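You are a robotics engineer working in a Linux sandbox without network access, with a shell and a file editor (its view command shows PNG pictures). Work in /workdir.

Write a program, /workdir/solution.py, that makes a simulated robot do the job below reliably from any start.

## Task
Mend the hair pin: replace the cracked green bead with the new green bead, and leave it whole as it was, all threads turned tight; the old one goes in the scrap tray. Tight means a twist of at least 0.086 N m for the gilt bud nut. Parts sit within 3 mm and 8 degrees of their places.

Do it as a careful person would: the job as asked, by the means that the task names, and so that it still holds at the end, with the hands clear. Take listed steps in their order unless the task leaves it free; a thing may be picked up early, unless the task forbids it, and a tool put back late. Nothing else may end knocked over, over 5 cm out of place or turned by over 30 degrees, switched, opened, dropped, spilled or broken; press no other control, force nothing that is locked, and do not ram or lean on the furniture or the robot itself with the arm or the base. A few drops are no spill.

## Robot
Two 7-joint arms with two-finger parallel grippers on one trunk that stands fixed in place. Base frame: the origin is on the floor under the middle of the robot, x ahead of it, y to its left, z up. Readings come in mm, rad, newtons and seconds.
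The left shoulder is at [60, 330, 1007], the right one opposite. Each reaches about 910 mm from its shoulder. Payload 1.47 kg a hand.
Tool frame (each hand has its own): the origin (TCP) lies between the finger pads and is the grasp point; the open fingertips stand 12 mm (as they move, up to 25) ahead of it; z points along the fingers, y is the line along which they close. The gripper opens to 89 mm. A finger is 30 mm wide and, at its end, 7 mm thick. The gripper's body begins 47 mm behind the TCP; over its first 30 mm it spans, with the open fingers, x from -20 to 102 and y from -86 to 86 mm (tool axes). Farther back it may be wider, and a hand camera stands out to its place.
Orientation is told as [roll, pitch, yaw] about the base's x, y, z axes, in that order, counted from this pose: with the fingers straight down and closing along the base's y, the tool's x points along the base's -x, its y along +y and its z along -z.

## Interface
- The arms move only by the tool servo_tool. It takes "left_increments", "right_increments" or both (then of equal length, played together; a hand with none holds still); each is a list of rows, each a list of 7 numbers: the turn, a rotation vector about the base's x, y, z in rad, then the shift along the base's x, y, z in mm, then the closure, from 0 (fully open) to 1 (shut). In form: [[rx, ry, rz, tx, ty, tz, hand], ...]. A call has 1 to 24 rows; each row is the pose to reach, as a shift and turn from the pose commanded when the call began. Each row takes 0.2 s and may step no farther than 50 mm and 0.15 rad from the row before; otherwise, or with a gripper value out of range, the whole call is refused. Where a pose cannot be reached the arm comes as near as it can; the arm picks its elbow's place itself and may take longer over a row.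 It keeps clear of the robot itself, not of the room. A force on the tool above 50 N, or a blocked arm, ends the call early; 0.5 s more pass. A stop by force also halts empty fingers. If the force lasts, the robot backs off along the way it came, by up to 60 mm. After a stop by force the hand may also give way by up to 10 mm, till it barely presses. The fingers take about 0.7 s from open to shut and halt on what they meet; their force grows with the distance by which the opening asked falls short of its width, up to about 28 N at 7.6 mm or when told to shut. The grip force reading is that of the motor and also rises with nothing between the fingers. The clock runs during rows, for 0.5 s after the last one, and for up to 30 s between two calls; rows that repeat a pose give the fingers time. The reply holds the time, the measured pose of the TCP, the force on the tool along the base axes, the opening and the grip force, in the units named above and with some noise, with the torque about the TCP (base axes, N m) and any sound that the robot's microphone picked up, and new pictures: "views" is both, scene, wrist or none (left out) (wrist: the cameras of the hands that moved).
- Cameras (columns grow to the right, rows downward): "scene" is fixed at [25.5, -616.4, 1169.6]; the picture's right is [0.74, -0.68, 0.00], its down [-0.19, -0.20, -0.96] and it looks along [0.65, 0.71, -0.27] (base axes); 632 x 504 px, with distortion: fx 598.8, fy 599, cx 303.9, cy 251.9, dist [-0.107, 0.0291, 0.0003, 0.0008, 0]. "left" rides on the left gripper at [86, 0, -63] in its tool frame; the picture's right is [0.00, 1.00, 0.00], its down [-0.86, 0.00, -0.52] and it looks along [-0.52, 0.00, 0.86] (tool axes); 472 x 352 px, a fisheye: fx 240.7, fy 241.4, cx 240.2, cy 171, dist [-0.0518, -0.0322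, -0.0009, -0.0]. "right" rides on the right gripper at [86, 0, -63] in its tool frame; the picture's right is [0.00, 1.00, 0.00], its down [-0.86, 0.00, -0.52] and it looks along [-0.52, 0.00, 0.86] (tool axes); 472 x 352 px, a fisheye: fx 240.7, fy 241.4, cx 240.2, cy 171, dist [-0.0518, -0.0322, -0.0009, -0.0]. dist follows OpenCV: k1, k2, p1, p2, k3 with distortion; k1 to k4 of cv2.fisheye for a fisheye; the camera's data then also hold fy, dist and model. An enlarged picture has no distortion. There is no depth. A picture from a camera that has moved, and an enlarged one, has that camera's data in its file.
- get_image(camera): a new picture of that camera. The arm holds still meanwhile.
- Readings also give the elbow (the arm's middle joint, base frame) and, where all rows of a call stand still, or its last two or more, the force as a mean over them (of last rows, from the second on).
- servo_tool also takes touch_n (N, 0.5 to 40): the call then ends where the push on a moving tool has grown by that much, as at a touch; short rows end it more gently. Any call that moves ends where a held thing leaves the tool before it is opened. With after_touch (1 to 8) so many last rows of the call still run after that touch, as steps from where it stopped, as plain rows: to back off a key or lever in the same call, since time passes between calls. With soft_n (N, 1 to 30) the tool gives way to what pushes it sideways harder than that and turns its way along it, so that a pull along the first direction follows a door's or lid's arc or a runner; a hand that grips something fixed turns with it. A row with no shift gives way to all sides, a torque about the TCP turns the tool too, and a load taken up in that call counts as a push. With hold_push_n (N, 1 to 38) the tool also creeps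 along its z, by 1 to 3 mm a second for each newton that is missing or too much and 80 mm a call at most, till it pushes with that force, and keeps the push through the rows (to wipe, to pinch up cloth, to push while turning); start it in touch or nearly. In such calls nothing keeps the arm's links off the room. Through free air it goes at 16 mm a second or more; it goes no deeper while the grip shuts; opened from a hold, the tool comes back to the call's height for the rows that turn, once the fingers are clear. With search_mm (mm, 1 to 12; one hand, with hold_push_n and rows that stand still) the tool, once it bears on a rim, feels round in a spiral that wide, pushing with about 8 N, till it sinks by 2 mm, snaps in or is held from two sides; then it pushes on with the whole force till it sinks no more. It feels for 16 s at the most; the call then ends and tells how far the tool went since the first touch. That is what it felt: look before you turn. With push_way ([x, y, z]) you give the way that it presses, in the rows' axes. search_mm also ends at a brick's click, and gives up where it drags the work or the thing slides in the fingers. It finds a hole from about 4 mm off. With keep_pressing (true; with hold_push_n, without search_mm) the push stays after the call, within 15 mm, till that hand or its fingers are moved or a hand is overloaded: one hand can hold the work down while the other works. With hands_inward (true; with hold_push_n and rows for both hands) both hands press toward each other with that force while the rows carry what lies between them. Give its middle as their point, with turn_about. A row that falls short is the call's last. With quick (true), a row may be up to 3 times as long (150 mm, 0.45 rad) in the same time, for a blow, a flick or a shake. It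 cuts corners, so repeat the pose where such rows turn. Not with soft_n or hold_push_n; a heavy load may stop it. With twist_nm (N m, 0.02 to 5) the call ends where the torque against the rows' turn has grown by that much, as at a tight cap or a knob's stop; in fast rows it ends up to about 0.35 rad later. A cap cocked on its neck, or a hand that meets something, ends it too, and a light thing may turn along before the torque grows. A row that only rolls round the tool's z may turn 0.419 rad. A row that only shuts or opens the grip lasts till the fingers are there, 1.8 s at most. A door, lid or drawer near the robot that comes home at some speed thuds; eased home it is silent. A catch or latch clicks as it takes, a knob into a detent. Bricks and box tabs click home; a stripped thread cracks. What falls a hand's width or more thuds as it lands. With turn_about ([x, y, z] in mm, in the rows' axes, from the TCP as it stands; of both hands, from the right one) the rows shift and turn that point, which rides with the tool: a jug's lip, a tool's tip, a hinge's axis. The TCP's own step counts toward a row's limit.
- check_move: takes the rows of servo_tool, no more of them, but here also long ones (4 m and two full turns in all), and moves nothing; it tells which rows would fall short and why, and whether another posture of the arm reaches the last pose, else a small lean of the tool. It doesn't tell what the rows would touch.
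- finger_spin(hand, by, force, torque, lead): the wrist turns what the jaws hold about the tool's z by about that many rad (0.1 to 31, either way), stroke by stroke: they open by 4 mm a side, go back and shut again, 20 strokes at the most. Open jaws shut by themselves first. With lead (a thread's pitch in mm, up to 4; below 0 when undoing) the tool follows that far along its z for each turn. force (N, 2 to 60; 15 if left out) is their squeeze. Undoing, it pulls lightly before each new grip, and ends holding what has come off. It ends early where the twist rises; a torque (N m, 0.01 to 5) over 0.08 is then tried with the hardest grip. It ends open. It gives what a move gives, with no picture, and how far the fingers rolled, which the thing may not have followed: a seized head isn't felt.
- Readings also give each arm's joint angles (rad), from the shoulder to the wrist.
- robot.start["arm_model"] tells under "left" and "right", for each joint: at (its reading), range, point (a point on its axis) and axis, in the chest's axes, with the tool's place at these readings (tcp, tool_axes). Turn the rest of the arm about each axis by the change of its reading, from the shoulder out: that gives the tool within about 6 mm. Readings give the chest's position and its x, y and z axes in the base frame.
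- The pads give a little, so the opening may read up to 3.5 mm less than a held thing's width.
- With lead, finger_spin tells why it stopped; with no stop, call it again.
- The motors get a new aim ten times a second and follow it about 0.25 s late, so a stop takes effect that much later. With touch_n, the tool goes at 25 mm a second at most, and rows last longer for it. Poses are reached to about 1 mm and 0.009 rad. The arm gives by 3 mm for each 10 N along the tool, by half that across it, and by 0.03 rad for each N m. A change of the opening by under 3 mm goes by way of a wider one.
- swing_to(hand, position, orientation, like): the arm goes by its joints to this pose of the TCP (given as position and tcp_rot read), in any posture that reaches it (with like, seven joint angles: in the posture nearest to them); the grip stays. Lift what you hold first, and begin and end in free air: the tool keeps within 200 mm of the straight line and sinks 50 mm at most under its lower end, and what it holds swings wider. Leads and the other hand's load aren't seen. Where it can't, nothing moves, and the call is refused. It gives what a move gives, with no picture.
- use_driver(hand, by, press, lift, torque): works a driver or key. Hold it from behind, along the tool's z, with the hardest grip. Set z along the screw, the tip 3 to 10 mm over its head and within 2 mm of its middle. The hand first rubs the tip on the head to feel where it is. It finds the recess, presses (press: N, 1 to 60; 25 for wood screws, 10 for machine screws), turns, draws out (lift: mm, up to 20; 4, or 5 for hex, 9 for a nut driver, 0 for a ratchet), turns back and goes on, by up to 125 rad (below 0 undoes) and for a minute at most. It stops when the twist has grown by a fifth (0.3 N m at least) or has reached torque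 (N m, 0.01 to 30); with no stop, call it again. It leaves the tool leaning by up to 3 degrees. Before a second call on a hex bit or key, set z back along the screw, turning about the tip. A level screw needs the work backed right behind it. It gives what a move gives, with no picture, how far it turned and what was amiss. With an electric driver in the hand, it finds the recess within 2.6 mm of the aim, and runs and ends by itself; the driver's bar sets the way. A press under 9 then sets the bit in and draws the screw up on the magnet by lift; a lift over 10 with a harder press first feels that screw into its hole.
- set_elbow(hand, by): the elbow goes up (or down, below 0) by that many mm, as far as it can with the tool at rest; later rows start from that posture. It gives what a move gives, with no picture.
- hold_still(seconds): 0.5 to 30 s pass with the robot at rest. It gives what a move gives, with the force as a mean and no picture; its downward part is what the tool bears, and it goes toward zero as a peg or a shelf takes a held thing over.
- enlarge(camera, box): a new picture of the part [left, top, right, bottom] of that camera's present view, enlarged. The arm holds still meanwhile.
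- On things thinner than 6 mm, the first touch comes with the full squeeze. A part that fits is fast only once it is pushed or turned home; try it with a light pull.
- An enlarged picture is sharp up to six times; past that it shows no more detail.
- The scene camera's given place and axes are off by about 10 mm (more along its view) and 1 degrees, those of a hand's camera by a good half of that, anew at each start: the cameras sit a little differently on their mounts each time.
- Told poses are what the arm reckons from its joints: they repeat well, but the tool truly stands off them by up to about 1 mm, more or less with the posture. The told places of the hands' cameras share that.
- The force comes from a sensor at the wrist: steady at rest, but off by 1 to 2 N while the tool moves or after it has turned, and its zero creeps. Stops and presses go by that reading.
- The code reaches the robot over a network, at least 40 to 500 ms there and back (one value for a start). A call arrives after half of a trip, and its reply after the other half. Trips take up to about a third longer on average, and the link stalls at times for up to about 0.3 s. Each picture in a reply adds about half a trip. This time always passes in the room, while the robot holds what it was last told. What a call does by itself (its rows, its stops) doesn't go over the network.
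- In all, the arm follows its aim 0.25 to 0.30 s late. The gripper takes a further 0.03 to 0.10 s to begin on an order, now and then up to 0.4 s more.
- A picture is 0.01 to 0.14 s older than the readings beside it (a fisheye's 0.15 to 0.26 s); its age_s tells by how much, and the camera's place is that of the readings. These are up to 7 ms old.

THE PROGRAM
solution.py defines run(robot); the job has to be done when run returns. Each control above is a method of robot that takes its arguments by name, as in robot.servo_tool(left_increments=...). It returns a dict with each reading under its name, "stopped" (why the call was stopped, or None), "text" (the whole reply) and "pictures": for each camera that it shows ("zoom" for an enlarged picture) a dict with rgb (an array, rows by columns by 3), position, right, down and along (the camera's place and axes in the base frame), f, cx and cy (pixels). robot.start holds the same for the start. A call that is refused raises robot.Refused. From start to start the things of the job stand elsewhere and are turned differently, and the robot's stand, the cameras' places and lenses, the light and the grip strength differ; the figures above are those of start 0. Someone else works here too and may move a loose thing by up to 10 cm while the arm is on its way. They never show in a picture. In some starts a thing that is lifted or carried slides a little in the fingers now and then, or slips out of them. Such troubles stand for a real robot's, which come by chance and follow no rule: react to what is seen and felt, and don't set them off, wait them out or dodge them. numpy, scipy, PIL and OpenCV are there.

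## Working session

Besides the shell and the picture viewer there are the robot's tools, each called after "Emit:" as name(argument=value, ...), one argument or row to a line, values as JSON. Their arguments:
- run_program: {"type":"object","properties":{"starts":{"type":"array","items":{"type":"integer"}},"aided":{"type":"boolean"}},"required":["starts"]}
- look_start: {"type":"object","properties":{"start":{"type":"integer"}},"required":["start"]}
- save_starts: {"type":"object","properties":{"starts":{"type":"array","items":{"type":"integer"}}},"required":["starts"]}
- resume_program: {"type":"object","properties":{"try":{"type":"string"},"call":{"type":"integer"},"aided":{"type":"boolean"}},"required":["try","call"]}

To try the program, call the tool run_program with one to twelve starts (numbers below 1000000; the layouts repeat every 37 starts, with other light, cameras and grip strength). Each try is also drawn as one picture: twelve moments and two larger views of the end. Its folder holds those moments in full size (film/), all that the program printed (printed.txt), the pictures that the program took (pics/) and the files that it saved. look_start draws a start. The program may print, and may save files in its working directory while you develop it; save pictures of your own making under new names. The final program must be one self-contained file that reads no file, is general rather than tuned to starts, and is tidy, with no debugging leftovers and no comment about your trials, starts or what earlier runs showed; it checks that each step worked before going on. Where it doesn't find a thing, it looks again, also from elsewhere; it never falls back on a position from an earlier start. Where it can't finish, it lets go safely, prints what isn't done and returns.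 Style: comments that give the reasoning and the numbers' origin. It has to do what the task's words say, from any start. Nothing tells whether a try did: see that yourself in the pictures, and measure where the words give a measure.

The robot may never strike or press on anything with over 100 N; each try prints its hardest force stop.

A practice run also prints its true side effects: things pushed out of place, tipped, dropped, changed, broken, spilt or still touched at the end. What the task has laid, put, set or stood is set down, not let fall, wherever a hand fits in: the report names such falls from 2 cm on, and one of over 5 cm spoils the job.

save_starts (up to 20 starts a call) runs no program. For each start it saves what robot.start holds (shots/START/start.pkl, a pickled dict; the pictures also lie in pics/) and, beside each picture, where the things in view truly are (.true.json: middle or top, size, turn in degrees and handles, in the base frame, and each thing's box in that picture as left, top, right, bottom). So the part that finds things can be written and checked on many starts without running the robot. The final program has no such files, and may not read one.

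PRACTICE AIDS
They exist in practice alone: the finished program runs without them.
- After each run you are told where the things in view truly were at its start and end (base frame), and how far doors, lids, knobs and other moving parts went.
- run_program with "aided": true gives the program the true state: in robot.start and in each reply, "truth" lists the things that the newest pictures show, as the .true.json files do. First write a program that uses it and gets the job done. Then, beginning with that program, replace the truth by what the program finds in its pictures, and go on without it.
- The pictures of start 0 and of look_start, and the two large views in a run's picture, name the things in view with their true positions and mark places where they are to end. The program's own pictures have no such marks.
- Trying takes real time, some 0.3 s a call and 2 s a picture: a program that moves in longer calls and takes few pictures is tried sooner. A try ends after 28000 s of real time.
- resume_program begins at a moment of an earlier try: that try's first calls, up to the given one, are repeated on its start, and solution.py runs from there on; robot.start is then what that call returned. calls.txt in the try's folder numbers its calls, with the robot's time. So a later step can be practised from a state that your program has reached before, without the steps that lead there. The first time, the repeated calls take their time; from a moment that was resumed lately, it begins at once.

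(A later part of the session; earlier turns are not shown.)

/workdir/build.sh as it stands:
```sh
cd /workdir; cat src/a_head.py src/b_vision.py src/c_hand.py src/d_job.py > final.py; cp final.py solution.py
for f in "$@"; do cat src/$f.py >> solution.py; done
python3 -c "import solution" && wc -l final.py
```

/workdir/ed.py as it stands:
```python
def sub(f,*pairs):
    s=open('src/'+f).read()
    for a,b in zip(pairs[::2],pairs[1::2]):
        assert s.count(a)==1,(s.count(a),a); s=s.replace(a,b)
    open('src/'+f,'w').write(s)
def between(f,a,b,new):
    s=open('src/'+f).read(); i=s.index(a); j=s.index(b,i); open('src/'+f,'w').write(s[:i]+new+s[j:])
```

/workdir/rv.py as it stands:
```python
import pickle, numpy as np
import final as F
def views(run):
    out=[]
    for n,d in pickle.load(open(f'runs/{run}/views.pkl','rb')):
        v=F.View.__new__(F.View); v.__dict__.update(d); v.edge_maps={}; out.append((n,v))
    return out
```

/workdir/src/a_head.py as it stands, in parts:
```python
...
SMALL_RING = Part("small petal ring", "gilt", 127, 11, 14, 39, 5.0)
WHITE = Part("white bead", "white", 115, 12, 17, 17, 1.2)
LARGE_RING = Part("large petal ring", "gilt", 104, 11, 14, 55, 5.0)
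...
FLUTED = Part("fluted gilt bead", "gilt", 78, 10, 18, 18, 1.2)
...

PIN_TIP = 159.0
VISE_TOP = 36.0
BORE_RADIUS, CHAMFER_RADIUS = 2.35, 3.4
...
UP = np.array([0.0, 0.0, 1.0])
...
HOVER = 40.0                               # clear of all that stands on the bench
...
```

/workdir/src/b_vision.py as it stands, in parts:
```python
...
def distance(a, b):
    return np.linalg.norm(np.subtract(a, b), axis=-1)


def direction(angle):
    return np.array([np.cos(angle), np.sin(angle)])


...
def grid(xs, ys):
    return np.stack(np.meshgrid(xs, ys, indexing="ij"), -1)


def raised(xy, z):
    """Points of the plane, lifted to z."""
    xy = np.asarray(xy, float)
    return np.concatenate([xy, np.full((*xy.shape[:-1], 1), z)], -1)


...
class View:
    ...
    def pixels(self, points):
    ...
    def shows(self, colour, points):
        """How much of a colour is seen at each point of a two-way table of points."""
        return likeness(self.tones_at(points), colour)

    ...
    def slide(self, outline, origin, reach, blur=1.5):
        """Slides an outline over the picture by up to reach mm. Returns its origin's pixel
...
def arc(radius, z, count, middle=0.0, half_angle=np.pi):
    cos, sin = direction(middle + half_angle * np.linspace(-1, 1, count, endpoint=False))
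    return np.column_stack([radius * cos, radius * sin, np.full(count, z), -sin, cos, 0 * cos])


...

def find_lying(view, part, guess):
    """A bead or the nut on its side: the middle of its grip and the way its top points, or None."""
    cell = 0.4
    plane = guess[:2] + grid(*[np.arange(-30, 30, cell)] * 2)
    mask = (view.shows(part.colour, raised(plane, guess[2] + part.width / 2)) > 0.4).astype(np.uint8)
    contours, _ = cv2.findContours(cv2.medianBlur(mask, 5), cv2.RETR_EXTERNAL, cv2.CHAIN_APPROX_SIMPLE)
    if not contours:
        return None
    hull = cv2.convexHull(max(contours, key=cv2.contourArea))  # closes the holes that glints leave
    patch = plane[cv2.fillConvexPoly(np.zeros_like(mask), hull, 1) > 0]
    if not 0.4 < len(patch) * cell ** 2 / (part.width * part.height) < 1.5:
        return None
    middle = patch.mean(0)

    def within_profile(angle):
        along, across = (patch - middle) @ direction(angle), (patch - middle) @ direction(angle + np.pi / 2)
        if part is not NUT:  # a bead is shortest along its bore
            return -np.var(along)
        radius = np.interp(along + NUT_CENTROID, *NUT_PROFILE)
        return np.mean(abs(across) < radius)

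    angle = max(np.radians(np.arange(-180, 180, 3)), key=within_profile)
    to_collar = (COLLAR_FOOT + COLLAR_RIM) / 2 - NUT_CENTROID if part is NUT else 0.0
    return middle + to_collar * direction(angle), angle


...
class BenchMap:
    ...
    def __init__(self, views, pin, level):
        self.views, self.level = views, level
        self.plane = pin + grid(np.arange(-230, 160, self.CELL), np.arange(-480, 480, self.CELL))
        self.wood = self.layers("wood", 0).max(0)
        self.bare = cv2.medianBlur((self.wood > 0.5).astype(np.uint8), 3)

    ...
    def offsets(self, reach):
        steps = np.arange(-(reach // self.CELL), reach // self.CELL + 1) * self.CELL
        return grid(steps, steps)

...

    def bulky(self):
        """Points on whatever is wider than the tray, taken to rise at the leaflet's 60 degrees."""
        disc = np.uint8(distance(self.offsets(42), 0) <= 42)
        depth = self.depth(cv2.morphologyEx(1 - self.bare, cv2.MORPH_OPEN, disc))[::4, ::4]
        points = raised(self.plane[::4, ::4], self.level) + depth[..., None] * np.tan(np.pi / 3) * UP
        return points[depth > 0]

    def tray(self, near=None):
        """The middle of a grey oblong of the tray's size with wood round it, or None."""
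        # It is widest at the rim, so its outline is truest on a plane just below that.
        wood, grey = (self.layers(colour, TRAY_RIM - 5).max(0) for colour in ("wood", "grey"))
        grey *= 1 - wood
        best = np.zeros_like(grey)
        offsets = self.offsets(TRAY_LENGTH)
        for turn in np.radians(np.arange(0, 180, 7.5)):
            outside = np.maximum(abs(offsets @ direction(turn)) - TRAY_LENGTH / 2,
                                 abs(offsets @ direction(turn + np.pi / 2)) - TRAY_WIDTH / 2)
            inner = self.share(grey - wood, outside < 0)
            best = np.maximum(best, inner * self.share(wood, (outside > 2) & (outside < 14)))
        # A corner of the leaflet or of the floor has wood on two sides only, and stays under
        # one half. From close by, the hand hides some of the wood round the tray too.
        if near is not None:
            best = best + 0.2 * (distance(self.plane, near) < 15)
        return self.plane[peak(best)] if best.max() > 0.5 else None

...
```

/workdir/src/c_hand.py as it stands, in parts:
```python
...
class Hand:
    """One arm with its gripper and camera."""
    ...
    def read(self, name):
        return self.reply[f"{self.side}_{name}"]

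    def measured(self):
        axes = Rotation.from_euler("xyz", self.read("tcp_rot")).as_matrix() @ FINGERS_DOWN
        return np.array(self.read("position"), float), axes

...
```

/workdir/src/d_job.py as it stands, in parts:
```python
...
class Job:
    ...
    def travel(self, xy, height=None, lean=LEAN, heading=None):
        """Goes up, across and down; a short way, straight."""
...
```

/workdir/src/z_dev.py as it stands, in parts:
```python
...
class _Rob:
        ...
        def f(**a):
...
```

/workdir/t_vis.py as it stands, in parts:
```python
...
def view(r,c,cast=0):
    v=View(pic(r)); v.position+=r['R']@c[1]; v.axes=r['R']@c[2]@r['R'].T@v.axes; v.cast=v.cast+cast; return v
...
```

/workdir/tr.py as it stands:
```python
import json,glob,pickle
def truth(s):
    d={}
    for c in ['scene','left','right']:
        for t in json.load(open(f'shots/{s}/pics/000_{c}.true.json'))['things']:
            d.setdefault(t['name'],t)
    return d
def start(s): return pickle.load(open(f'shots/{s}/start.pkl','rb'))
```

```bash
cd /workdir && grep -v "set_fingers\|approach\| truth \|white bead" runs/012_start46/trace.txt | sed 's/stopped in.*//; s/<a>//' | cut -c1-150 | head -90; grep DROP runs/012_start46/trace.txt
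```

```text
9 !! heard: thud
DROP gilt bud nut from [620, 150] 100 None: ([555.0, 152.0, 732.0], 0, -85.0)
15 599s swing(([547.36, 20.22, 989.63] )) -> None (-0.67 0.50 1.48 1.96 -0.94 0.92 1.02)
17 601s fit_level( [620.06, 150.02, 720.18] 15) -> ([624.09, 162.81, 720.18] 0.11) 
17 601s find_lying(gilt bud nut [620.06, 150.02, 720.18]) -> None 
25 612s fit_level( [556.59, 154.74, 720.18] 15) -> ([555.22, 151.84, 720.18] 0.67) 
25 612s locate(gilt bud nut) -> ([555.22, 151.84] None) 
27 619s lower(([555.22, 151.84, 746.68] )) -> 0.62 ([555.5, 151.7, 747.3] F [-0.1, 0.0, 0.0] 31.90 )
28 620s take(gilt bud nut) -> None 
28 620s free_spot(gilt bud nut 0.00) -> [628.59, 132.74] 
30 627s lower(([628.51, 132.77, 743.68] )) -> 3.32 ([628.7, 132.1, 747.0] F [0.7, -0.1, 0.1] 22.10 
32 629s bring(gilt bud nut .) -> None (-0.17 0.77 0.63 1.63 -0.54 0.92 0.71)
([629.0, 132.0, 732.0], 0, -84.0)
35 632s fit_level( [674.59, 20.74, 858.18] 4) -> ([674.64, 20.32, 858.18] 0.68) 
35 632s seen_on_pin(blue bead) -> True 
37 636s lower(([664.73, 21.55, 887.26] )) -> 0.34 ([664.8, 21.7, 887.6] F [0.0, 0.3, 0.0] 25.90 )
39 639s take(blue bead) -> None 
DROP blue bead from [660, 20] 171 [-0.1, 1]: ([656.0, 428.0, 728.0], 90, 49.0)
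47 653s swing(([547.36, 20.22, 989.63] )) -> None (-0.68 0.50 1.48 1.96 -0.93 0.92 1.02)
49 656s fit_level( [639.15, 219.15, 720.18] 15) -> ([649.67, 209.28, 720.18] 0.08) 
49 656s find_lying(blue bead [639.15, 219.15, 720.18]) -> None 
56 668s locate(blue bead) RAISED 
56 668s take(blue bead) RAISED 
58 671s fit_level( [639.15, 219.15, 720.18] 15) -> ([649.82, 207.83, 720.18] 0.09) 
58 671s find_lying(blue bead [639.15, 219.15, 720.18]) -> None 
66 683s fit_level( [660.59, 436.74, 720.18] 15) -> ([656.24, 428.2, 720.18] 0.27) 
66 683s find_lying(blue bead [660.59, 436.74, 720.18]) -> ([656.49, 428.09] -0.73) 
68 687s fit_level( [656.49, 428.09, 720.18] 15) -> ([656.35, 428.6, 720.18] 0.26) 
68 687s find_lying(blue bead [656.49, 428.09, 720.18]) -> ([656.82, 428.48] 2.41) 
68 687s locate(blue bead) -> ([656.82, 428.48] 2.41) 
68 687s stand_up(blue bead [656.82, 428.48] 2.41) -> False 
70 691s lower(([653.66, 419.1, 749.26] )) -> 0.04 ([653.7, 419.4, 749.3] F [-0.1, -0.2, -0.3] 25.90 )
71 692s free_spot(blue bead 0.00) -> [628.59, 204.74] 
73 700s lower(([618.93, 203.04, 746.26] )) -> 2.74 ([619.6, 202.8, 749.0] F [-0.1, -0.1, 0.5] 12.50 
77 704s fit_level( [629.35, 204.55, 720.18] 15) -> ([631.0, 205.46, 720.18] 0.25) 
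77 704s find_lying(blue bead [629.35, 204.55, 720.18]) -> ([631.37, 205.34] -1.31) 
77 704s locate(blue bead) -> ([631.37, 205.34] -1.31) 
79 711s roll_to(-0.84) -> None (-0.51 0.66 0.98 1.58 -0.58 1.22 -0.73)
81 716s lower(([633.7, 196.65, 747.68] )) -> 0.32 ([633.9, 197.1, 748.0] F [0.3, 0.0, 0.1] 25.70 )
85 723s roll_to(0.62) -> None (-0.34 0.55 0.73 1.59 -0.39 1.15 0.51)
85 723s free_spot(blue bead 0.00) -> [612.59, 260.74] 
87 731s lower(([595.94, 256.31, 742.47] )) -> 1.93 ([596.6, 256.4, 744.4] F [0.0, -0.3, 0.1] 15.60 
89 733s stand_up(blue bead [631.37, 205.34] -1.31) -> True 
91 736s fit_level( [613.14, 260.72, 720.18] 15) -> ([606.34, 259.52, 720.18] 0.64) 
93 737s fit_level( [606.34, 259.52, 720.18] 15) -> ([606.34, 258.91, 720.18] 0.67) 
93 737s locate(blue bead) -> ([606.34, 258.91] None) 
95 742s lower(([596.77, 256.42, 749.26] )) -> -0.36 ([596.7, 256.4, 748.9] F [0.0, -0.1, -0.3] 25.70 )
96 743s take(blue bead) -> None 
96 743s free_spot(blue bead 0.87) -> [660.59, -99.26] 
98 751s lower(([650.86, -96.89, 746.27] )) -> 2.93 ([651.6, -97.2, 749.2] F [-0.3, 0.4, 0.8] 15.60 
100 754s bring(blue bead .) -> None (0.26 0.92 0.52 1.55 -1.95 0.57 1.90)
([661.0, -99.0, 726.0], 0, 68.0)
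103 757s fit_level( [674.59, 20.74, 847.18] 4) -> ([674.95, 20.27, 847.18] 0.45) 
103 757s seen_on_pin(small petal ring) -> True 
105 760s lower(([664.73, 21.55, 880.06] )) -> 0.24 ([664.4, 20.3, 880.3] F [0.1, -0.6, -0.4] 23.50 )
107 764s take(small petal ring) -> None 
109 !! heard: thud
DROP small petal ring from [660, 20] 171 [-0.1, 1]: ([657.0, 99.0, 725.0], 0, -71.0)
115 778s swing(([547.36, 20.22, 989.63] )) -> None (-0.67 0.50 1.48 1.95 -0.94 0.93 1.03)
117 781s fit_level( [640.5, 218.15, 720.18] 15) -> ([649.95, 209.0, 720.18] 0.10) 
117 781s find_lying(small petal ring [640.5, 218.15, 720.18]) -> None 
125 791s fit_level( [658.59, 102.74, 720.18] 15) -> ([657.18, 99.29, 720.18] 0.80) 
125 791s locate(small petal ring) -> ([657.18, 99.29] None) 
127 795s lower(([647.29, 99.14, 753.06] )) -> -0.46 ([647.0, 98.7, 752.6] F [0.3, 0.0, 0.2] 23.30 )
128 796s take(small petal ring) -> None 
128 796s free_spot(small petal ring 0.87) -> [676.59, 164.74] 
130 803s lower(([666.72, 163.49, 750.07] )) -> 2.43 ([667.4, 163.9, 752.5] F [0.2, 0.0, 0.1] 13.90 
132 805s bring(small petal ring .) -> None (-0.25 0.68 0.61 1.98 -2.15 0.62 2.19)
([677.0, 165.0, 725.0], 0, -66.0)
135 808s fit_level( [674.59, 20.74, 835.18] 4) -> ([675.16, 20.7, 835.18] 0.64) 
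137 812s lower(([664.73, 21.55, 864.26] )) -> 0.14 ([664.8, 21.3, 864.4] F [0.2, 0.0, 0.1] 26.90 )
141 !! heard: thud, thud, thud, thud
147 828s swing(([547.36, 20.22, 989.63] )) -> None (-0.67 0.49 1.48 1.96 -0.94 0.92 1.03)
149 831s fit_level( [640.11, 218.65, 720.18] 15) -> ([647.5, 232.84, 720.18] 0.08) 
157 841s fit_level( [502.59, -13.26, 720.18] 15) -> ([495.23, 1.86, 720.18] 0.10) 
159 845s fit_level( [756.59, -175.26, 720.18] 15) -> ([760.9, -167.39, 720.18] 0.13) 
161 848s fit_level( [758.59, -135.26, 720.18] 15) -> ([769.2, -135.05, 720.18] 0.16) 
169 860s fit_level( [756.59, -173.26, 720.18] 15) -> ([760.25, -167.83, 720.18] 0.13) 
171 863s fit_level( [758.59, -137.26, 720.18] 15) -> ([769.64, -134.24, 720.18] 0.16) 
173 868s fit_level( [762.59, 230.74, 720.18] 15) -> ([763.61, 218.72, 720.18] 0.16) 
176 874s swing(([547.36, 20.22, 989.63] )) -> None (-0.67 0.50 1.48 1.96 -0.94 0.93 1.03)
178 876s fit_level( [640.11, 218.65, 720.18] 15) -> ([653.55, 207.66, 720.18] 0.07) 
186 886s fit_level( [502.59, -11.26, 720.18] 15) -> ([495.66, 3.14, 720.18] 0.10) 
188 891s fit_level( [756.59, -177.26, 720.18] 15) -> ([761.38, -166.33, 720.18] 0.17) 
190 895s fit_level( [502.59, 110.74, 720.18] 15) -> ([497.77, 123.09, 720.18] 0.11) 
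198 907s fit_level( [756.59, -175.26, 720.18] 15) -> ([761.29, -163.93, 720.18] 0.13) 
200 910s fit_level( [756.59, -139.26, 720.18] 15) -> ([764.83, -131.76, 720.18] 0.15) 
202 914s fit_level( [762.59, 230.74, 720.18] 15) -> ([761.34, 218.61, 720.18] 0.14) 
205 921s swing(([547.36, 20.22, 989.63] )) -> None (-0.67 0.50 1.48 1.96 -0.94 0.92 1.02)
207 924s fit_level( [640.11, 218.65, 720.18] 15) -> ([650.13, 207.73, 720.18] 0.08) 
DROP gilt bud nut from [620, 150] 100 None: ([555.0, 152.0, 732.0], 0, -85.0)
DROP blue bead from [660, 20] 171 [-0.1, 1]: ([656.0, 428.0, 728.0], 90, 49.0)
DROP small petal ring from [660, 20] 171 [-0.1, 1]: ([657.0, 99.0, 725.0], 0, -71.0)
DROP white bead from [660, 20] 171 [-0.1, 1]: ([-615.0, 785.0, 9.0], 94, -32.0)
DROP large petal ring from [660, 20] 171 [-0.1, 1]: ([644.0, 178.0, 726.0], 1, -102.0)
DROP red bead from [660, 20] 171 [-0.1, 1]: ([729.0, 185.0, 728.0], 180, 164.0)
DROP fluted gilt bead from [660, 20] 171 [-0.1, 1]: ([608.0, 103.0, 725.0], 0, 15.0)
```

```bash
cd /workdir && python3 - <<'EOF'
from tr import truth
import numpy as np, collections
D=collections.defaultdict(list)
for s in range(37):
    T=truth(s); T=T if isinstance(T,dict) else {t['name']:t for t in T}
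    p=np.array(T['gilt bud nut']['centre'])
    for n,t in T.items():
        c=t.get('centre') or t.get('top')
        if c and 480<c[0]<860 and abs(c[1]-p[1])<600 and 715<c[2]<900 and np.hypot(c[0]-p[0],c[1]-p[1])>10: D[n].append((round(c[0]),round(c[1]-p[1]),tuple(t.get('size',()))))
for n,v in D.items():
    a=np.array([x[:2] for x in v]); print(n,len(v),a.min(0),a.max(0),'min|y|',abs(a[:,1]).min(),v[0][2])
print(sorted((x[1],x[0]) for x in D['new green bead']))
EOF
grep "calibrate\|tilt_camera\|measure_pin\|tray" runs/009_start43/trace.txt | head -4 | cut -c1-120
cat > src/x4.py <<'EOF'
def _run(robot):
    j = Job(robot); st = robot.start
    h = j.hand = Hand.__new__(Hand); h.robot, h.side, h.reply = robot, 'right', st; h.aim = h.measured(); h.opening = 0
    j.shoulder = np.array([60., -330]); j.pin = np.array([675.05, -80.48]); j.level = 720.3; j.stack = []
    try: j.travel(np.array([645.05, 87.52]), HOVER)
    except Setback as e: print(e)
    print(h.reply['text'][:600])
    for i in range(8):
        r = robot.get_image(camera=('scene', 'right')[i % 2])
        print(r.get('time_s'), [(t['centre'], t['tilt']) for t in r['truth'] if t['name'] == WHITE.name])
EOF
sh build.sh z_dev z_res x4
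```

```text
new green bead 37 [ 554 -106] [716 330] min|y| 5 (26.0, 26.0, 20.0)
pin scrap 37 [ 568 -200] [690 106] min|y| 4 (84.0, 64.0)
scrap tray 1 [641 106] [641 106] min|y| 106 (90.0, 70.0, 20.0)
[(-106, 691), (-90, 669), (-81, 696), (-71, 609), (-60, 716), (-5, 617), (15, 621), (19, 577), (31, 600), (38, 559), (54, 554), (60, 576), (71, 619), (79, 692), (100, 664), (101, 566), (101, 645), (103, 644), (105, 622), (110, 583), (114, 593), (122, 574), (148, 613), (151, 620), (160, 567), (166, 582), (167, 677), (180, 591), (185, 619), (203, 677), (246, 560), (266, 618), (267, 599), (268, 591), (282, 578), (299, 674), (330, 658)]
5 13s calibrate_on_fingers() -> True [92.16, -0.17, -67.0]
11 22s tray() -> [692.0, -280.0] 
17 35s tilt_camera([0.0, -0.0, 0.0]) -> None [0.35, 0.12, 0.03]
17 35s measure_pin() -> None ([675.05, -80.48] 720.30 [0.01, 0.03, 0.07])
1107 final.py
```

Emit:
resume_program(
  try="009_start43",
  call=61,
  aided=true,
)

```text
start 43: the program ran to its end; ended at 307 s after 9 calls; force stops 0; side effects: none; picture: runs/013_start43/film.png
truly, at the start (base frame, mm): gilt foot cup middle [675.0, -80.0, 773.0], turned -90.0 degrees; new green bead middle [582.0, 86.0, 730.0], turned 95.0 degrees; fluted gilt bead middle [675.0, -80.0, 803.0], turned -90.0 degrees; red bead middle [675.0, -80.0, 816.0], turned -90.0 degrees; large petal ring middle [675.0, -80.0, 829.0], turned -90.0 degrees; white bead middle [675.0, -80.0, 841.0], turned -90.0 degrees; small petal ring middle [675.0, -80.0, 852.0], turned -90.0 degrees; blue bead middle [675.0, -80.0, 864.0], turned -90.0 degrees; gilt bud nut middle [675.0, -80.0, 882.0], turned -90.0 degrees; cracked green bead middle [675.0, -80.0, 788.0], turned -90.0 degrees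; pin scrap top [690.0, -280.0, 724.0], turned -90.0 degrees
truly, at the end (base frame, mm): gilt foot cup middle [675.0, -80.0, 773.0], turned -90.0 degrees; new green bead middle [582.0, 86.0, 730.0], turned 95.0 degrees; fluted gilt bead middle [675.0, -80.0, 803.0], turned -90.0 degrees; red bead middle [675.0, -80.0, 816.0], turned -90.0 degrees; large petal ring middle [675.0, -80.0, 829.0], turned -90.0 degrees; white bead middle [614.0, 86.0, 726.0], turned -70.0 degrees; small petal ring middle [668.0, 32.0, 725.0], turned -81.0 degrees; blue bead middle [668.0, -192.0, 726.0], turned -99.0 degrees; gilt bud nut middle [613.0, -264.0, 732.0], turned 76.0 degrees; cracked green bead middle [675.0, -80.0, 788.0], turned -90.0 degrees; pin scrap top [690.0, -280.0, 724.0], turned -90.0 degrees; iron wire spool middle [815.0, 210.0, 738.0], turned -90.0 degrees; hair pin leaflet middle [846.0, -80.0, 853.0], turned -90.0 degrees; copper wire spool middle [810.0, 295.0, 738.0], turned -90.0 degrees; pumice tin middle [895.0, 210.0, 740.0], turned -90.0 degrees; steel casting flask middle [705.0, 385.0, 795.0], turned -90.0 degrees
time_s: 300.7
left_position: [329.9, 330.4, 1169.4]
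left_tcp_rot: [-0.002, 0.0, -0.002]
left_contact_force: [-0.1, 0.1, 0.6]
left_torque: [-0.01, 0.0, -0.01]
left_opening: 88.8
left_finger_force: 0.1
left_joint angles: [0.532, -0.67, -0.298, 1.998, -0.187, 1.787, -2.889]
left_elbow: [-55.2, 416.1, 1267.8]
right_position: [635.3, 85.1, 788.2]
right_tcp_rot: [-0.002, 0.873, -2.904]
right_contact_force: [0.1, -0.4, -0.4]
right_torque: [0.05, -0.03, 0.03]
right_opening: 0.0
right_finger_force: 22.5
right_joint angles: [0.01, 0.995, 0.838, 1.679, -2.115, 0.756, 1.859]
right_elbow: [324.2, -288.0, 1
None [([614.0, 86.0, 726.0], 0)]
None [([614.0, 86.0, 726.0], 0)]
None [([614.0, 86.0, 726.0], 0)]
None [([614.0, 86.0, 726.0], 0)]
None [([614.0, 86.0, 726.0], 0)]
None [([614.0, 86.0, 726.0], 0)]
None [([614.0, 86.0, 726.0], 0)]
None [([614.0, 86.0, 726.0], 0)]
```

```bash
cd /workdir && cat > src/x4.py <<'EOF'
def _run(robot):
    j = Job(robot); st = robot.start
    h = j.hand = Hand.__new__(Hand); h.robot, h.side, h.reply = robot, 'right', st; h.aim = h.measured(); h.opening = OPEN
    j.shoulder = np.array([60., -330]); j.pin = np.array([675.05, -80.48]); j.level = 720.3; j.stack = []
    try: j.travel(np.array(SPOT), HOVER)
    except Setback as e: print(e)
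    print(h.read('position'), h.read('opening'), h.read('finger_force'), [l for l in h.reply['text'].split('\n') if 'heard' in l])
    for i in range(3):
        r = robot.get_image(camera=('scene', 'right')[i % 2])
        print([(t['centre'], t['tilt']) for t in r['truth'] if t['name'] == WHITE.name])
OPEN, SPOT = 13, [660., 130]
EOF
sh build.sh z_dev z_res x4
```

```text
1107 final.py
```

Emit:
resume_program(
  try="009_start43",
  call=61,
  aided=true,
)

```text
start 43: the program ran to its end; ended at 304 s after 4 calls; force stops 0; side effects: pin white is still touched; picture: runs/014_start43/film.png
truly, at the start (base frame, mm): gilt foot cup middle [675.0, -80.0, 773.0], turned -90.0 degrees; new green bead middle [582.0, 86.0, 730.0], turned 95.0 degrees; fluted gilt bead middle [675.0, -80.0, 803.0], turned -90.0 degrees; red bead middle [675.0, -80.0, 816.0], turned -90.0 degrees; large petal ring middle [675.0, -80.0, 829.0], turned -90.0 degrees; white bead middle [675.0, -80.0, 841.0], turned -90.0 degrees; small petal ring middle [675.0, -80.0, 852.0], turned -90.0 degrees; blue bead middle [675.0, -80.0, 864.0], turned -90.0 degrees; gilt bud nut middle [675.0, -80.0, 882.0], turned -90.0 degrees; cracked green bead middle [675.0, -80.0, 788.0], turned -90.0 degrees; pin scrap top [690.0, -280.0, 724.0], turned -90.0 degrees
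truly, at the end (base frame, mm): gilt foot cup middle [675.0, -80.0, 773.0], turned -90.0 degrees; new green bead middle [582.0, 86.0, 730.0], turned 95.0 degrees; fluted gilt bead middle [675.0, -80.0, 803.0], turned -90.0 degrees; red bead middle [675.0, -80.0, 816.0], turned -90.0 degrees; large petal ring middle [675.0, -80.0, 829.0], turned -90.0 degrees; white bead middle [660.0, 130.0, 764.0], turned -74.0 degrees; small petal ring middle [668.0, 32.0, 725.0], turned -81.0 degrees; blue bead middle [668.0, -192.0, 726.0], turned -99.0 degrees; gilt bud nut middle [613.0, -264.0, 732.0], turned 76.0 degrees; cracked green bead middle [675.0, -80.0, 788.0], turned -90.0 degrees; pin scrap top [690.0, -280.0, 724.0], turned -90.0 degrees; iron wire spool middle [815.0, 210.0, 738.0], turned -90.0 degrees; copper wire spool middle [810.0, 295.0, 738.0], turned -90.0 degrees; pumice tin middle [895.0, 210.0, 740.0], turned -90.0 degrees; steel casting flask middle [705.0, 385.0, 795.0], turned -90.0 degrees; hair pin leaflet middle [846.0, -80.0, 853.0], turned -90.0 degrees
[650.3, 127.0, 788.0] 16.8 14.5 []
[([660.0, 130.0, 764.0], 0)]
[([660.0, 130.0, 764.0], 0)]
[([660.0, 130.0, 764.0], 0)]
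```

```bash
cd /workdir && sed -i 's/^OPEN, SPOT = .*/OPEN, SPOT = 0, [660., 130]/' src/x4.py && sh build.sh z_dev z_res x4
```

```text
1107 final.py
```

Emit:
resume_program(
  try="009_start43",
  call=61,
  aided=true,
)

```text
start 43: the program ran to its end; ended at 303 s after 4 calls; force stops 0; side effects: pin white is still touched; picture: runs/015_start43/film.png
truly, at the start (base frame, mm): gilt foot cup middle [675.0, -80.0, 773.0], turned -90.0 degrees; new green bead middle [582.0, 86.0, 730.0], turned 95.0 degrees; fluted gilt bead middle [675.0, -80.0, 803.0], turned -90.0 degrees; red bead middle [675.0, -80.0, 816.0], turned -90.0 degrees; large petal ring middle [675.0, -80.0, 829.0], turned -90.0 degrees; white bead middle [675.0, -80.0, 841.0], turned -90.0 degrees; small petal ring middle [675.0, -80.0, 852.0], turned -90.0 degrees; blue bead middle [675.0, -80.0, 864.0], turned -90.0 degrees; gilt bud nut middle [675.0, -80.0, 882.0], turned -90.0 degrees; cracked green bead middle [675.0, -80.0, 788.0], turned -90.0 degrees; pin scrap top [690.0, -280.0, 724.0], turned -90.0 degrees
truly, at the end (base frame, mm): gilt foot cup middle [675.0, -80.0, 773.0], turned -90.0 degrees; new green bead middle [582.0, 86.0, 730.0], turned 95.0 degrees; fluted gilt bead middle [675.0, -80.0, 803.0], turned -90.0 degrees; red bead middle [675.0, -80.0, 816.0], turned -90.0 degrees; large petal ring middle [675.0, -80.0, 829.0], turned -90.0 degrees; white bead middle [660.0, 130.0, 765.0], turned -74.0 degrees; small petal ring middle [668.0, 32.0, 725.0], turned -81.0 degrees; blue bead middle [668.0, -192.0, 726.0], turned -99.0 degrees; gilt bud nut middle [613.0, -264.0, 732.0], turned 76.0 degrees; cracked green bead middle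 [675.0, -80.0, 788.0], turned -90.0 degrees; pin scrap top [690.0, -280.0, 724.0], turned -90.0 degrees; iron wire spool middle [815.0, 210.0, 738.0], turned -90.0 degrees; copper wire spool middle [810.0, 295.0, 738.0], turned -90.0 degrees; pumice tin middle [895.0, 210.0, 740.0], turned -90.0 degrees; steel casting flask middle [705.0, 385.0, 795.0], turned -90.0 degrees; hair pin leaflet middle [846.0, -80.0, 853.0], turned -90.0 degrees
[650.7, 126.9, 788.3] 16.8 27.7 []
[([660.0, 130.0, 765.0], 0)]
[([660.0, 130.0, 765.0], 0)]
[([660.0, 130.0, 765.0], 0)]
```

```bash
cd /workdir && sed -i 's/^OPEN, SPOT = .*/OPEN, SPOT = 13, [645.05, 87.52]/' src/x4.py && sh build.sh z_dev z_res x4
```

```text
1107 final.py
```

Emit:
resume_program(
  try="009_start43",
  call=61,
  aided=true,
)

```text
start 43: the program ran to its end; ended at 303 s after 4 calls; force stops 0; side effects: pin white is still touched; picture: runs/016_start43/film.png
truly, at the start (base frame, mm): gilt foot cup middle [675.0, -80.0, 773.0], turned -90.0 degrees; new green bead middle [582.0, 86.0, 730.0], turned 95.0 degrees; fluted gilt bead middle [675.0, -80.0, 803.0], turned -90.0 degrees; red bead middle [675.0, -80.0, 816.0], turned -90.0 degrees; large petal ring middle [675.0, -80.0, 829.0], turned -90.0 degrees; white bead middle [675.0, -80.0, 841.0], turned -90.0 degrees; small petal ring middle [675.0, -80.0, 852.0], turned -90.0 degrees; blue bead middle [675.0, -80.0, 864.0], turned -90.0 degrees; gilt bud nut middle [675.0, -80.0, 882.0], turned -90.0 degrees; cracked green bead middle [675.0, -80.0, 788.0], turned -90.0 degrees; pin scrap top [690.0, -280.0, 724.0], turned -90.0 degrees
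truly, at the end (base frame, mm): gilt foot cup middle [675.0, -80.0, 773.0], turned -90.0 degrees; new green bead middle [582.0, 86.0, 730.0], turned 95.0 degrees; fluted gilt bead middle [675.0, -80.0, 803.0], turned -90.0 degrees; red bead middle [675.0, -80.0, 816.0], turned -90.0 degrees; large petal ring middle [675.0, -80.0, 829.0], turned -90.0 degrees; white bead middle [645.0, 87.0, 764.0], turned -76.0 degrees; small petal ring middle [668.0, 32.0, 725.0], turned -81.0 degrees; blue bead middle [668.0, -192.0, 726.0], turned -99.0 degrees; gilt bud nut middle [613.0, -264.0, 732.0], turned 76.0 degrees; cracked green bead middle [675.0, -80.0, 788.0], turned -90.0 degrees; pin scrap top [690.0, -280.0, 724.0], turned -90.0 degrees; iron wire spool middle [815.0, 210.0, 738.0], turned -90.0 degrees; hair pin leaflet middle [846.0, -80.0, 853.0], turned -90.0 degrees; copper wire spool middle [810.0, 295.0, 738.0], turned -90.0 degrees; pumice tin middle [895.0, 210.0, 740.0], turned -90.0 degrees; steel casting flask middle [705.0, 385.0, 795.0], turned -90.0 degrees
[635.5, 84.8, 787.6] 16.8 14.5 []
[([645.0, 87.0, 764.0], 0)]
[([645.0, 87.0, 764.0], 0)]
[([645.0, 87.0, 764.0], 0)]
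```

```bash
cd /workdir && cat > fits.py <<'EOF'
import rv, re, numpy as np, final as F
def fits(run, part):
    V=dict(rv.views(run)); L=open(f'runs/{run}/trace.txt').read().split('\n'); out=[]
    for i,l in enumerate(L):
        m=re.match(r'(\d+) \d+s fit_level\(<a> (\[.*?\]) (\d+)\) -> \((\[.*?\]) (.*)\)',l)
        if not m: continue
        nxt=next((x for x in L[i+1:] if re.search('locate|seen_|tilt_c',x)),'')
        if part.name in nxt and float(m[5])>0.3: out.append((nxt.split()[2].split('(')[0],V[int(m[1])],np.array(eval(m[4]))))
    return out
EOF
python3 - <<'EOF'
from fits import *
import cv2
rows=[]
for part in (F.SMALL_RING,F.LARGE_RING,F.FLUTED):
    r=[]
    for w,v,b in fits('009_start47',part):
        s=np.linspace(1,-1,330)*part.span*0.58
        r.append(cv2.remap(v.rgb,v.pixels(F.raised(b[:2]+F.grid(s,s),b[2]+5)).astype(np.float32),None,1))
    rows.append(np.hstack(r[:4]))
cv2.imwrite('pics/yaw.png',np.vstack(rows)[...,::-1])
EOF
```

```text
(no output)
```

View /workdir/pics/yaw.png

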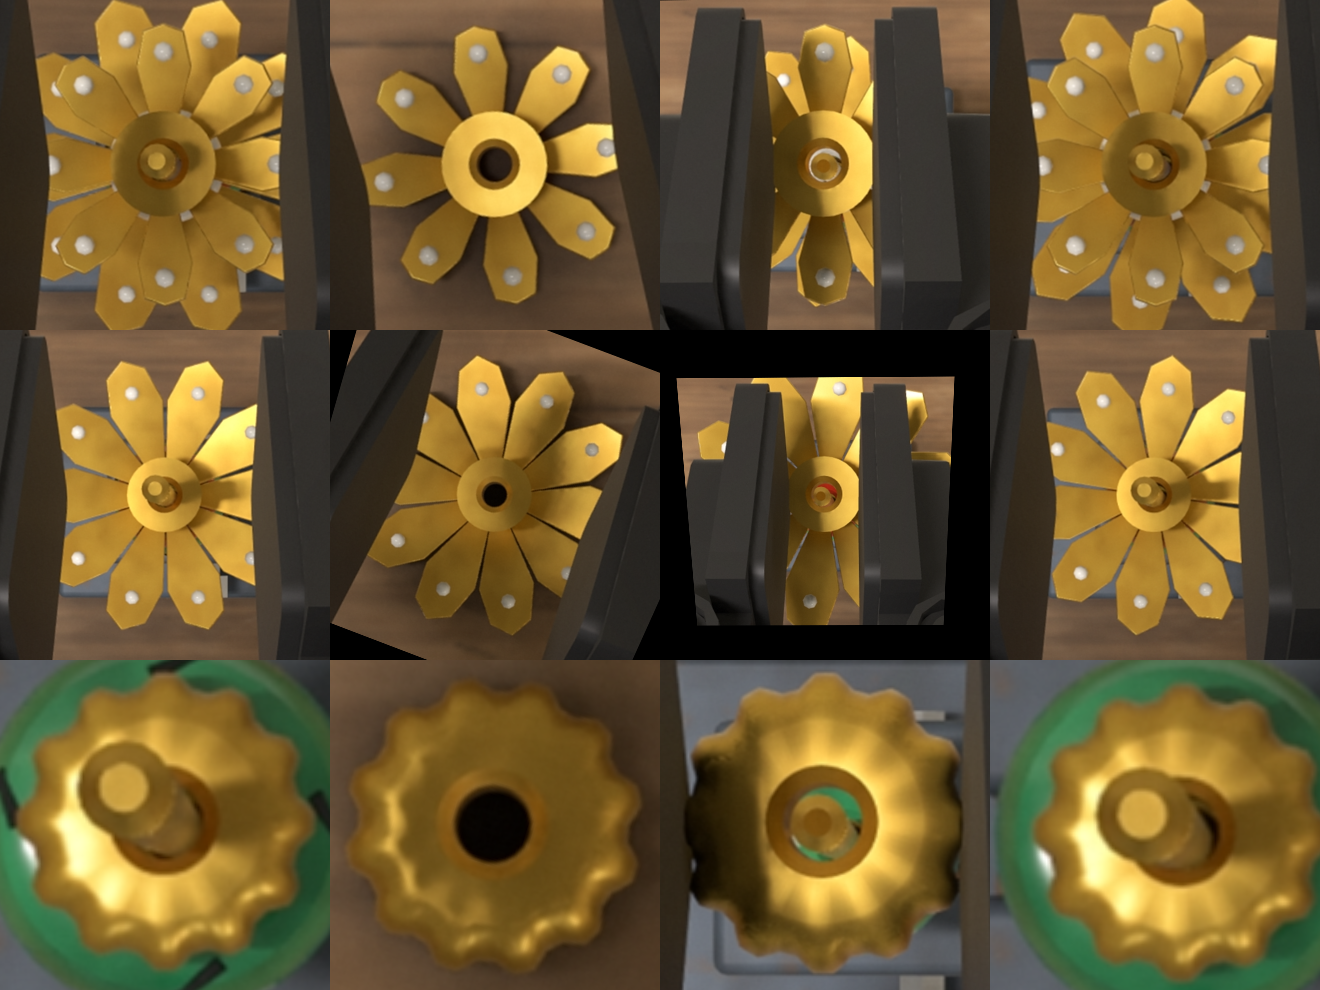

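```bash
cd /workdir && cat > p2.py <<'EOF'
from ed import *
sub('a_head.py','''PIN_TIP = 159.0
''','''# The pearls or flutes by which a part shows how it is turned: their number, their distance
# from its axis, their height, and the half angle of their rounding that shows.
KNOBS = {SMALL_RING: (8, 15.5, 5, np.pi), LARGE_RING: (10, 20.7, 5, np.pi), FLUTED: (14, 7.8, 5, 0.9)}
KNOB_RADIUS = 1.2

PIN_TIP = 159.0
''')
sub('b_vision.py','''def find_lying(''','''def find_turn(view, part, base):
    """The direction of one of an upright part's pearls or flutes."""
    count, radius, height, half_angle = KNOBS[part]

    def agreement(turn):
        knobs = [arc(KNOB_RADIUS, height, 12, angle, half_angle) + [*radius * direction(angle), 0, 0, 0, 0]
                 for angle in turn + np.arange(count) * 2 * np.pi / count]
        return view.slide(np.vstack(knobs), base, 0.5)[1]

    return max(np.radians(np.arange(0, 360 / count)), key=agreement)


def find_lying(''',
'np.arange(-480, 480, self.CELL)','np.arange(-600, 600, self.CELL)',
'self.views, self.level = views, level','self.views, self.pin, self.level = views, pin, level')
between('b_vision.py','    def bulky(','    def tray(self','''    def bulky(self):
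        """Points on whatever is wider than the tray. Behind the pin that is the leaflet, 420 mm
        wide, which rises at 60 degrees; anything else may be a pot with steep walls."""
        disc = np.uint8(distance(self.offsets(42), 0) <= 42)
        depth = self.depth(cv2.morphologyEx(1 - self.bare, cv2.MORPH_OPEN, disc))[::4, ::4]
        points = raised(self.plane[::4, ::4], self.level)
        ahead, aside = np.moveaxis(points[..., :2] - self.pin, -1, 0)
        covered = (depth > 0) & (ahead > -60)  # nearer, it is the floor before the bench
        slope = (points + depth[..., None] * np.tan(np.pi / 3) * UP)[covered]
        foot = points[covered & (depth < 12) & (abs(aside) > 250)]
        return np.vstack([slope, *(foot + height * UP for height in range(10, 160, 14))])

''')
EOF
python3 p2.py && sh build.sh z_dev && python3 - <<'EOF'
from fits import *
import glob,time
for d in sorted(glob.glob('runs/00[89]_*')):
    o=[]
    for part in F.KNOBS:
        t=time.time()
        o.append([round(np.degrees(F.find_turn(v,part,b))) for w,v,b in fits(d[5:],part) if w=='seen_on_pin'])
    print(d,o,round(time.time()-t,2))
EOF
```

```text
1129 final.py
runs/008_start37 [[], [], []] 0.0
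runs/008_start38 [[1, 1], [18, 17], [6, 6]] 0.09
runs/008_start39 [[0, 1], [18, 19], [25, 1]] 0.1
runs/008_start62 [[1, 1], [18, 18], [6, 6]] 0.1
runs/009_start37 [[0], [18], [5]] 0.06
runs/009_start40 [[1, 3], [18, 19], [5, 25]] 0.1
runs/009_start41 [[0, 1], [18, 19], [2, 3]] 0.1
runs/009_start42 [[0, 1], [18, 19], [1, 9]] 0.11
runs/009_start43 [[0], [], []] 0.01
runs/009_start44 [[1, 1], [18, 18], [0, 25]] 0.11
runs/009_start45 [[1, 44], [18, 21], [4, 0]] 0.11
runs/009_start46 [[1, 1], [18, 18], [1, 20]] 0.11
runs/009_start47 [[0, 0], [18, 28], [5, 11]] 0.1
runs/009_start48 [[0, 1], [18, 19], [2, 7]] 0.1
```

```bash
cd /workdir && sed -i 's/FLUTED: (14, 7.8, 5, 0.9)/FLUTED: (16, 7.9, 5, 0.9)/' src/a_head.py && sh build.sh z_dev && python3 - <<'EOF'
from fits import *
import glob,time
for d in sorted(glob.glob('runs/00[89]_*')):
    print(d,[(w[:6],round(np.degrees(F.find_turn(v,F.FLUTED,b)))) for w,v,b in fits(d[5:],F.FLUTED)])
EOF
```

```text
1129 final.py
runs/008_start37 []
runs/008_start38 [('seen_o', 16), ('locate', 20), ('seen_i', 14), ('seen_o', 16)]
runs/008_start39 [('seen_o', 14), ('locate', 0), ('seen_i', 22), ('seen_o', 14)]
runs/008_start62 [('seen_o', 14), ('locate', 16), ('seen_i', 18), ('seen_o', 13)]
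runs/009_start37 [('seen_o', 14)]
runs/009_start40 [('seen_o', 15), ('locate', 8), ('seen_i', 8), ('seen_o', 14)]
runs/009_start41 [('seen_o', 17), ('locate', 7), ('seen_i', 4), ('seen_o', 18)]
runs/009_start42 [('seen_o', 14), ('locate', 6), ('seen_i', 16), ('seen_o', 18)]
runs/009_start43 []
runs/009_start44 [('seen_o', 14), ('locate', 1), ('seen_i', 15), ('seen_o', 14)]
runs/009_start45 [('seen_o', 14), ('locate', 3), ('seen_i', 4), ('seen_o', 11)]
runs/009_start46 [('seen_o', 14), ('locate', 10), ('seen_i', 8), ('seen_o', 7)]
runs/009_start47 [('seen_o', 14), ('locate', 12), ('seen_i', 14), ('seen_o', 13)]
runs/009_start48 [('seen_o', 15), ('locate', 21), ('seen_i', 6), ('seen_o', 0)]
```

```bash
cd /workdir && python3 - <<'EOF'
from fits import *
for run in ('009_start47','009_start41','009_start44'):
  for w,v,b in fits(run,F.FLUTED):
    a=np.linspace(0,2*np.pi,360,endpoint=False); r=np.arange(7.5,10,0.05)
    P=F.raised(b[:2]+r[:,None,None]*F.direction(a).T[None],b[2]+5)
    R=7.5+0.05*(v.shows('gilt',P)*(1-v.shows('green',P))>0.5).sum(0); f=np.fft.rfft(R)/180; k=abs(f[8:30]).argmax()+8
    print(w,R.mean().round(2),k,abs(f[13:18]).round(2),(-np.degrees(np.angle(f[k]))/k).round(1))
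EOF
```

```text
seen_on_pin 8.92 12 [0.06 0.02 0.   0.01 0.02] -0.3
locate 9.13 12 [0.04 0.02 0.02 0.01 0.01] 11.8
seen_in_hand 8.84 12 [0.06 0.04 0.01 0.05 0.02] -0.5
seen_on_pin 8.76 11 [0.16 0.09 0.03 0.03 0.04] -7.7
seen_on_pin 8.97 12 [0.17 0.03 0.02 0.01 0.02] 0.2
locate 9.05 12 [0.08 0.01 0.02 0.01 0.  ] -1.9
seen_in_hand 8.79 12 [0.08 0.13 0.05 0.07 0.04] 1.1
seen_on_pin 8.96 12 [0.01 0.05 0.03 0.02 0.02] 0.7
seen_on_pin 8.96 12 [0.2  0.02 0.02 0.   0.01] -0.1
locate 9.05 12 [0.08 0.02 0.02 0.01 0.01] -6.8
seen_in_hand 8.76 12 [0.09 0.04 0.01 0.04 0.01] 0.4
seen_on_pin 8.93 12 [0.15 0.04 0.01 0.01 0.02] 0.3
```

```bash
cd /workdir && sed -i 's/FLUTED: (16, 7.9, 5, 0.9)/FLUTED: (12, 8.0, 5, 0.9)/' src/a_head.py && sh build.sh z_dev && python3 - <<'EOF'
from fits import *
import glob,time
for d in sorted(glob.glob('runs/00[89]_*')):
    print(d,[(w[:6],round(np.degrees(F.find_turn(v,F.FLUTED,b)))) for w,v,b in fits(d[5:],F.FLUTED)])
EOF
```

```text
1129 final.py
runs/008_start37 []
runs/008_start38 [('seen_o', 0), ('locate', 12), ('seen_i', 29), ('seen_o', 0)]
runs/008_start39 [('seen_o', 0), ('locate', 22), ('seen_i', 28), ('seen_o', 0)]
runs/008_start62 [('seen_o', 1), ('locate', 8), ('seen_i', 0), ('seen_o', 0)]
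runs/009_start37 [('seen_o', 0)]
runs/009_start40 [('seen_o', 0), ('locate', 25), ('seen_i', 27), ('seen_o', 1)]
runs/009_start41 [('seen_o', 0), ('locate', 28), ('seen_i', 29), ('seen_o', 1)]
runs/009_start42 [('seen_o', 0), ('locate', 27), ('seen_i', 0), ('seen_o', 3)]
runs/009_start43 []
runs/009_start44 [('seen_o', 0), ('locate', 23), ('seen_i', 28), ('seen_o', 0)]
runs/009_start45 [('seen_o', 0), ('locate', 2), ('seen_i', 22), ('seen_o', 24)]
runs/009_start46 [('seen_o', 0), ('locate', 10), ('seen_i', 0), ('seen_o', 3)]
runs/009_start47 [('seen_o', 0), ('locate', 12), ('seen_i', 29), ('seen_o', 13)]
runs/009_start48 [('seen_o', 0), ('locate', 20), ('seen_i', 28), ('seen_o', 8)]
```

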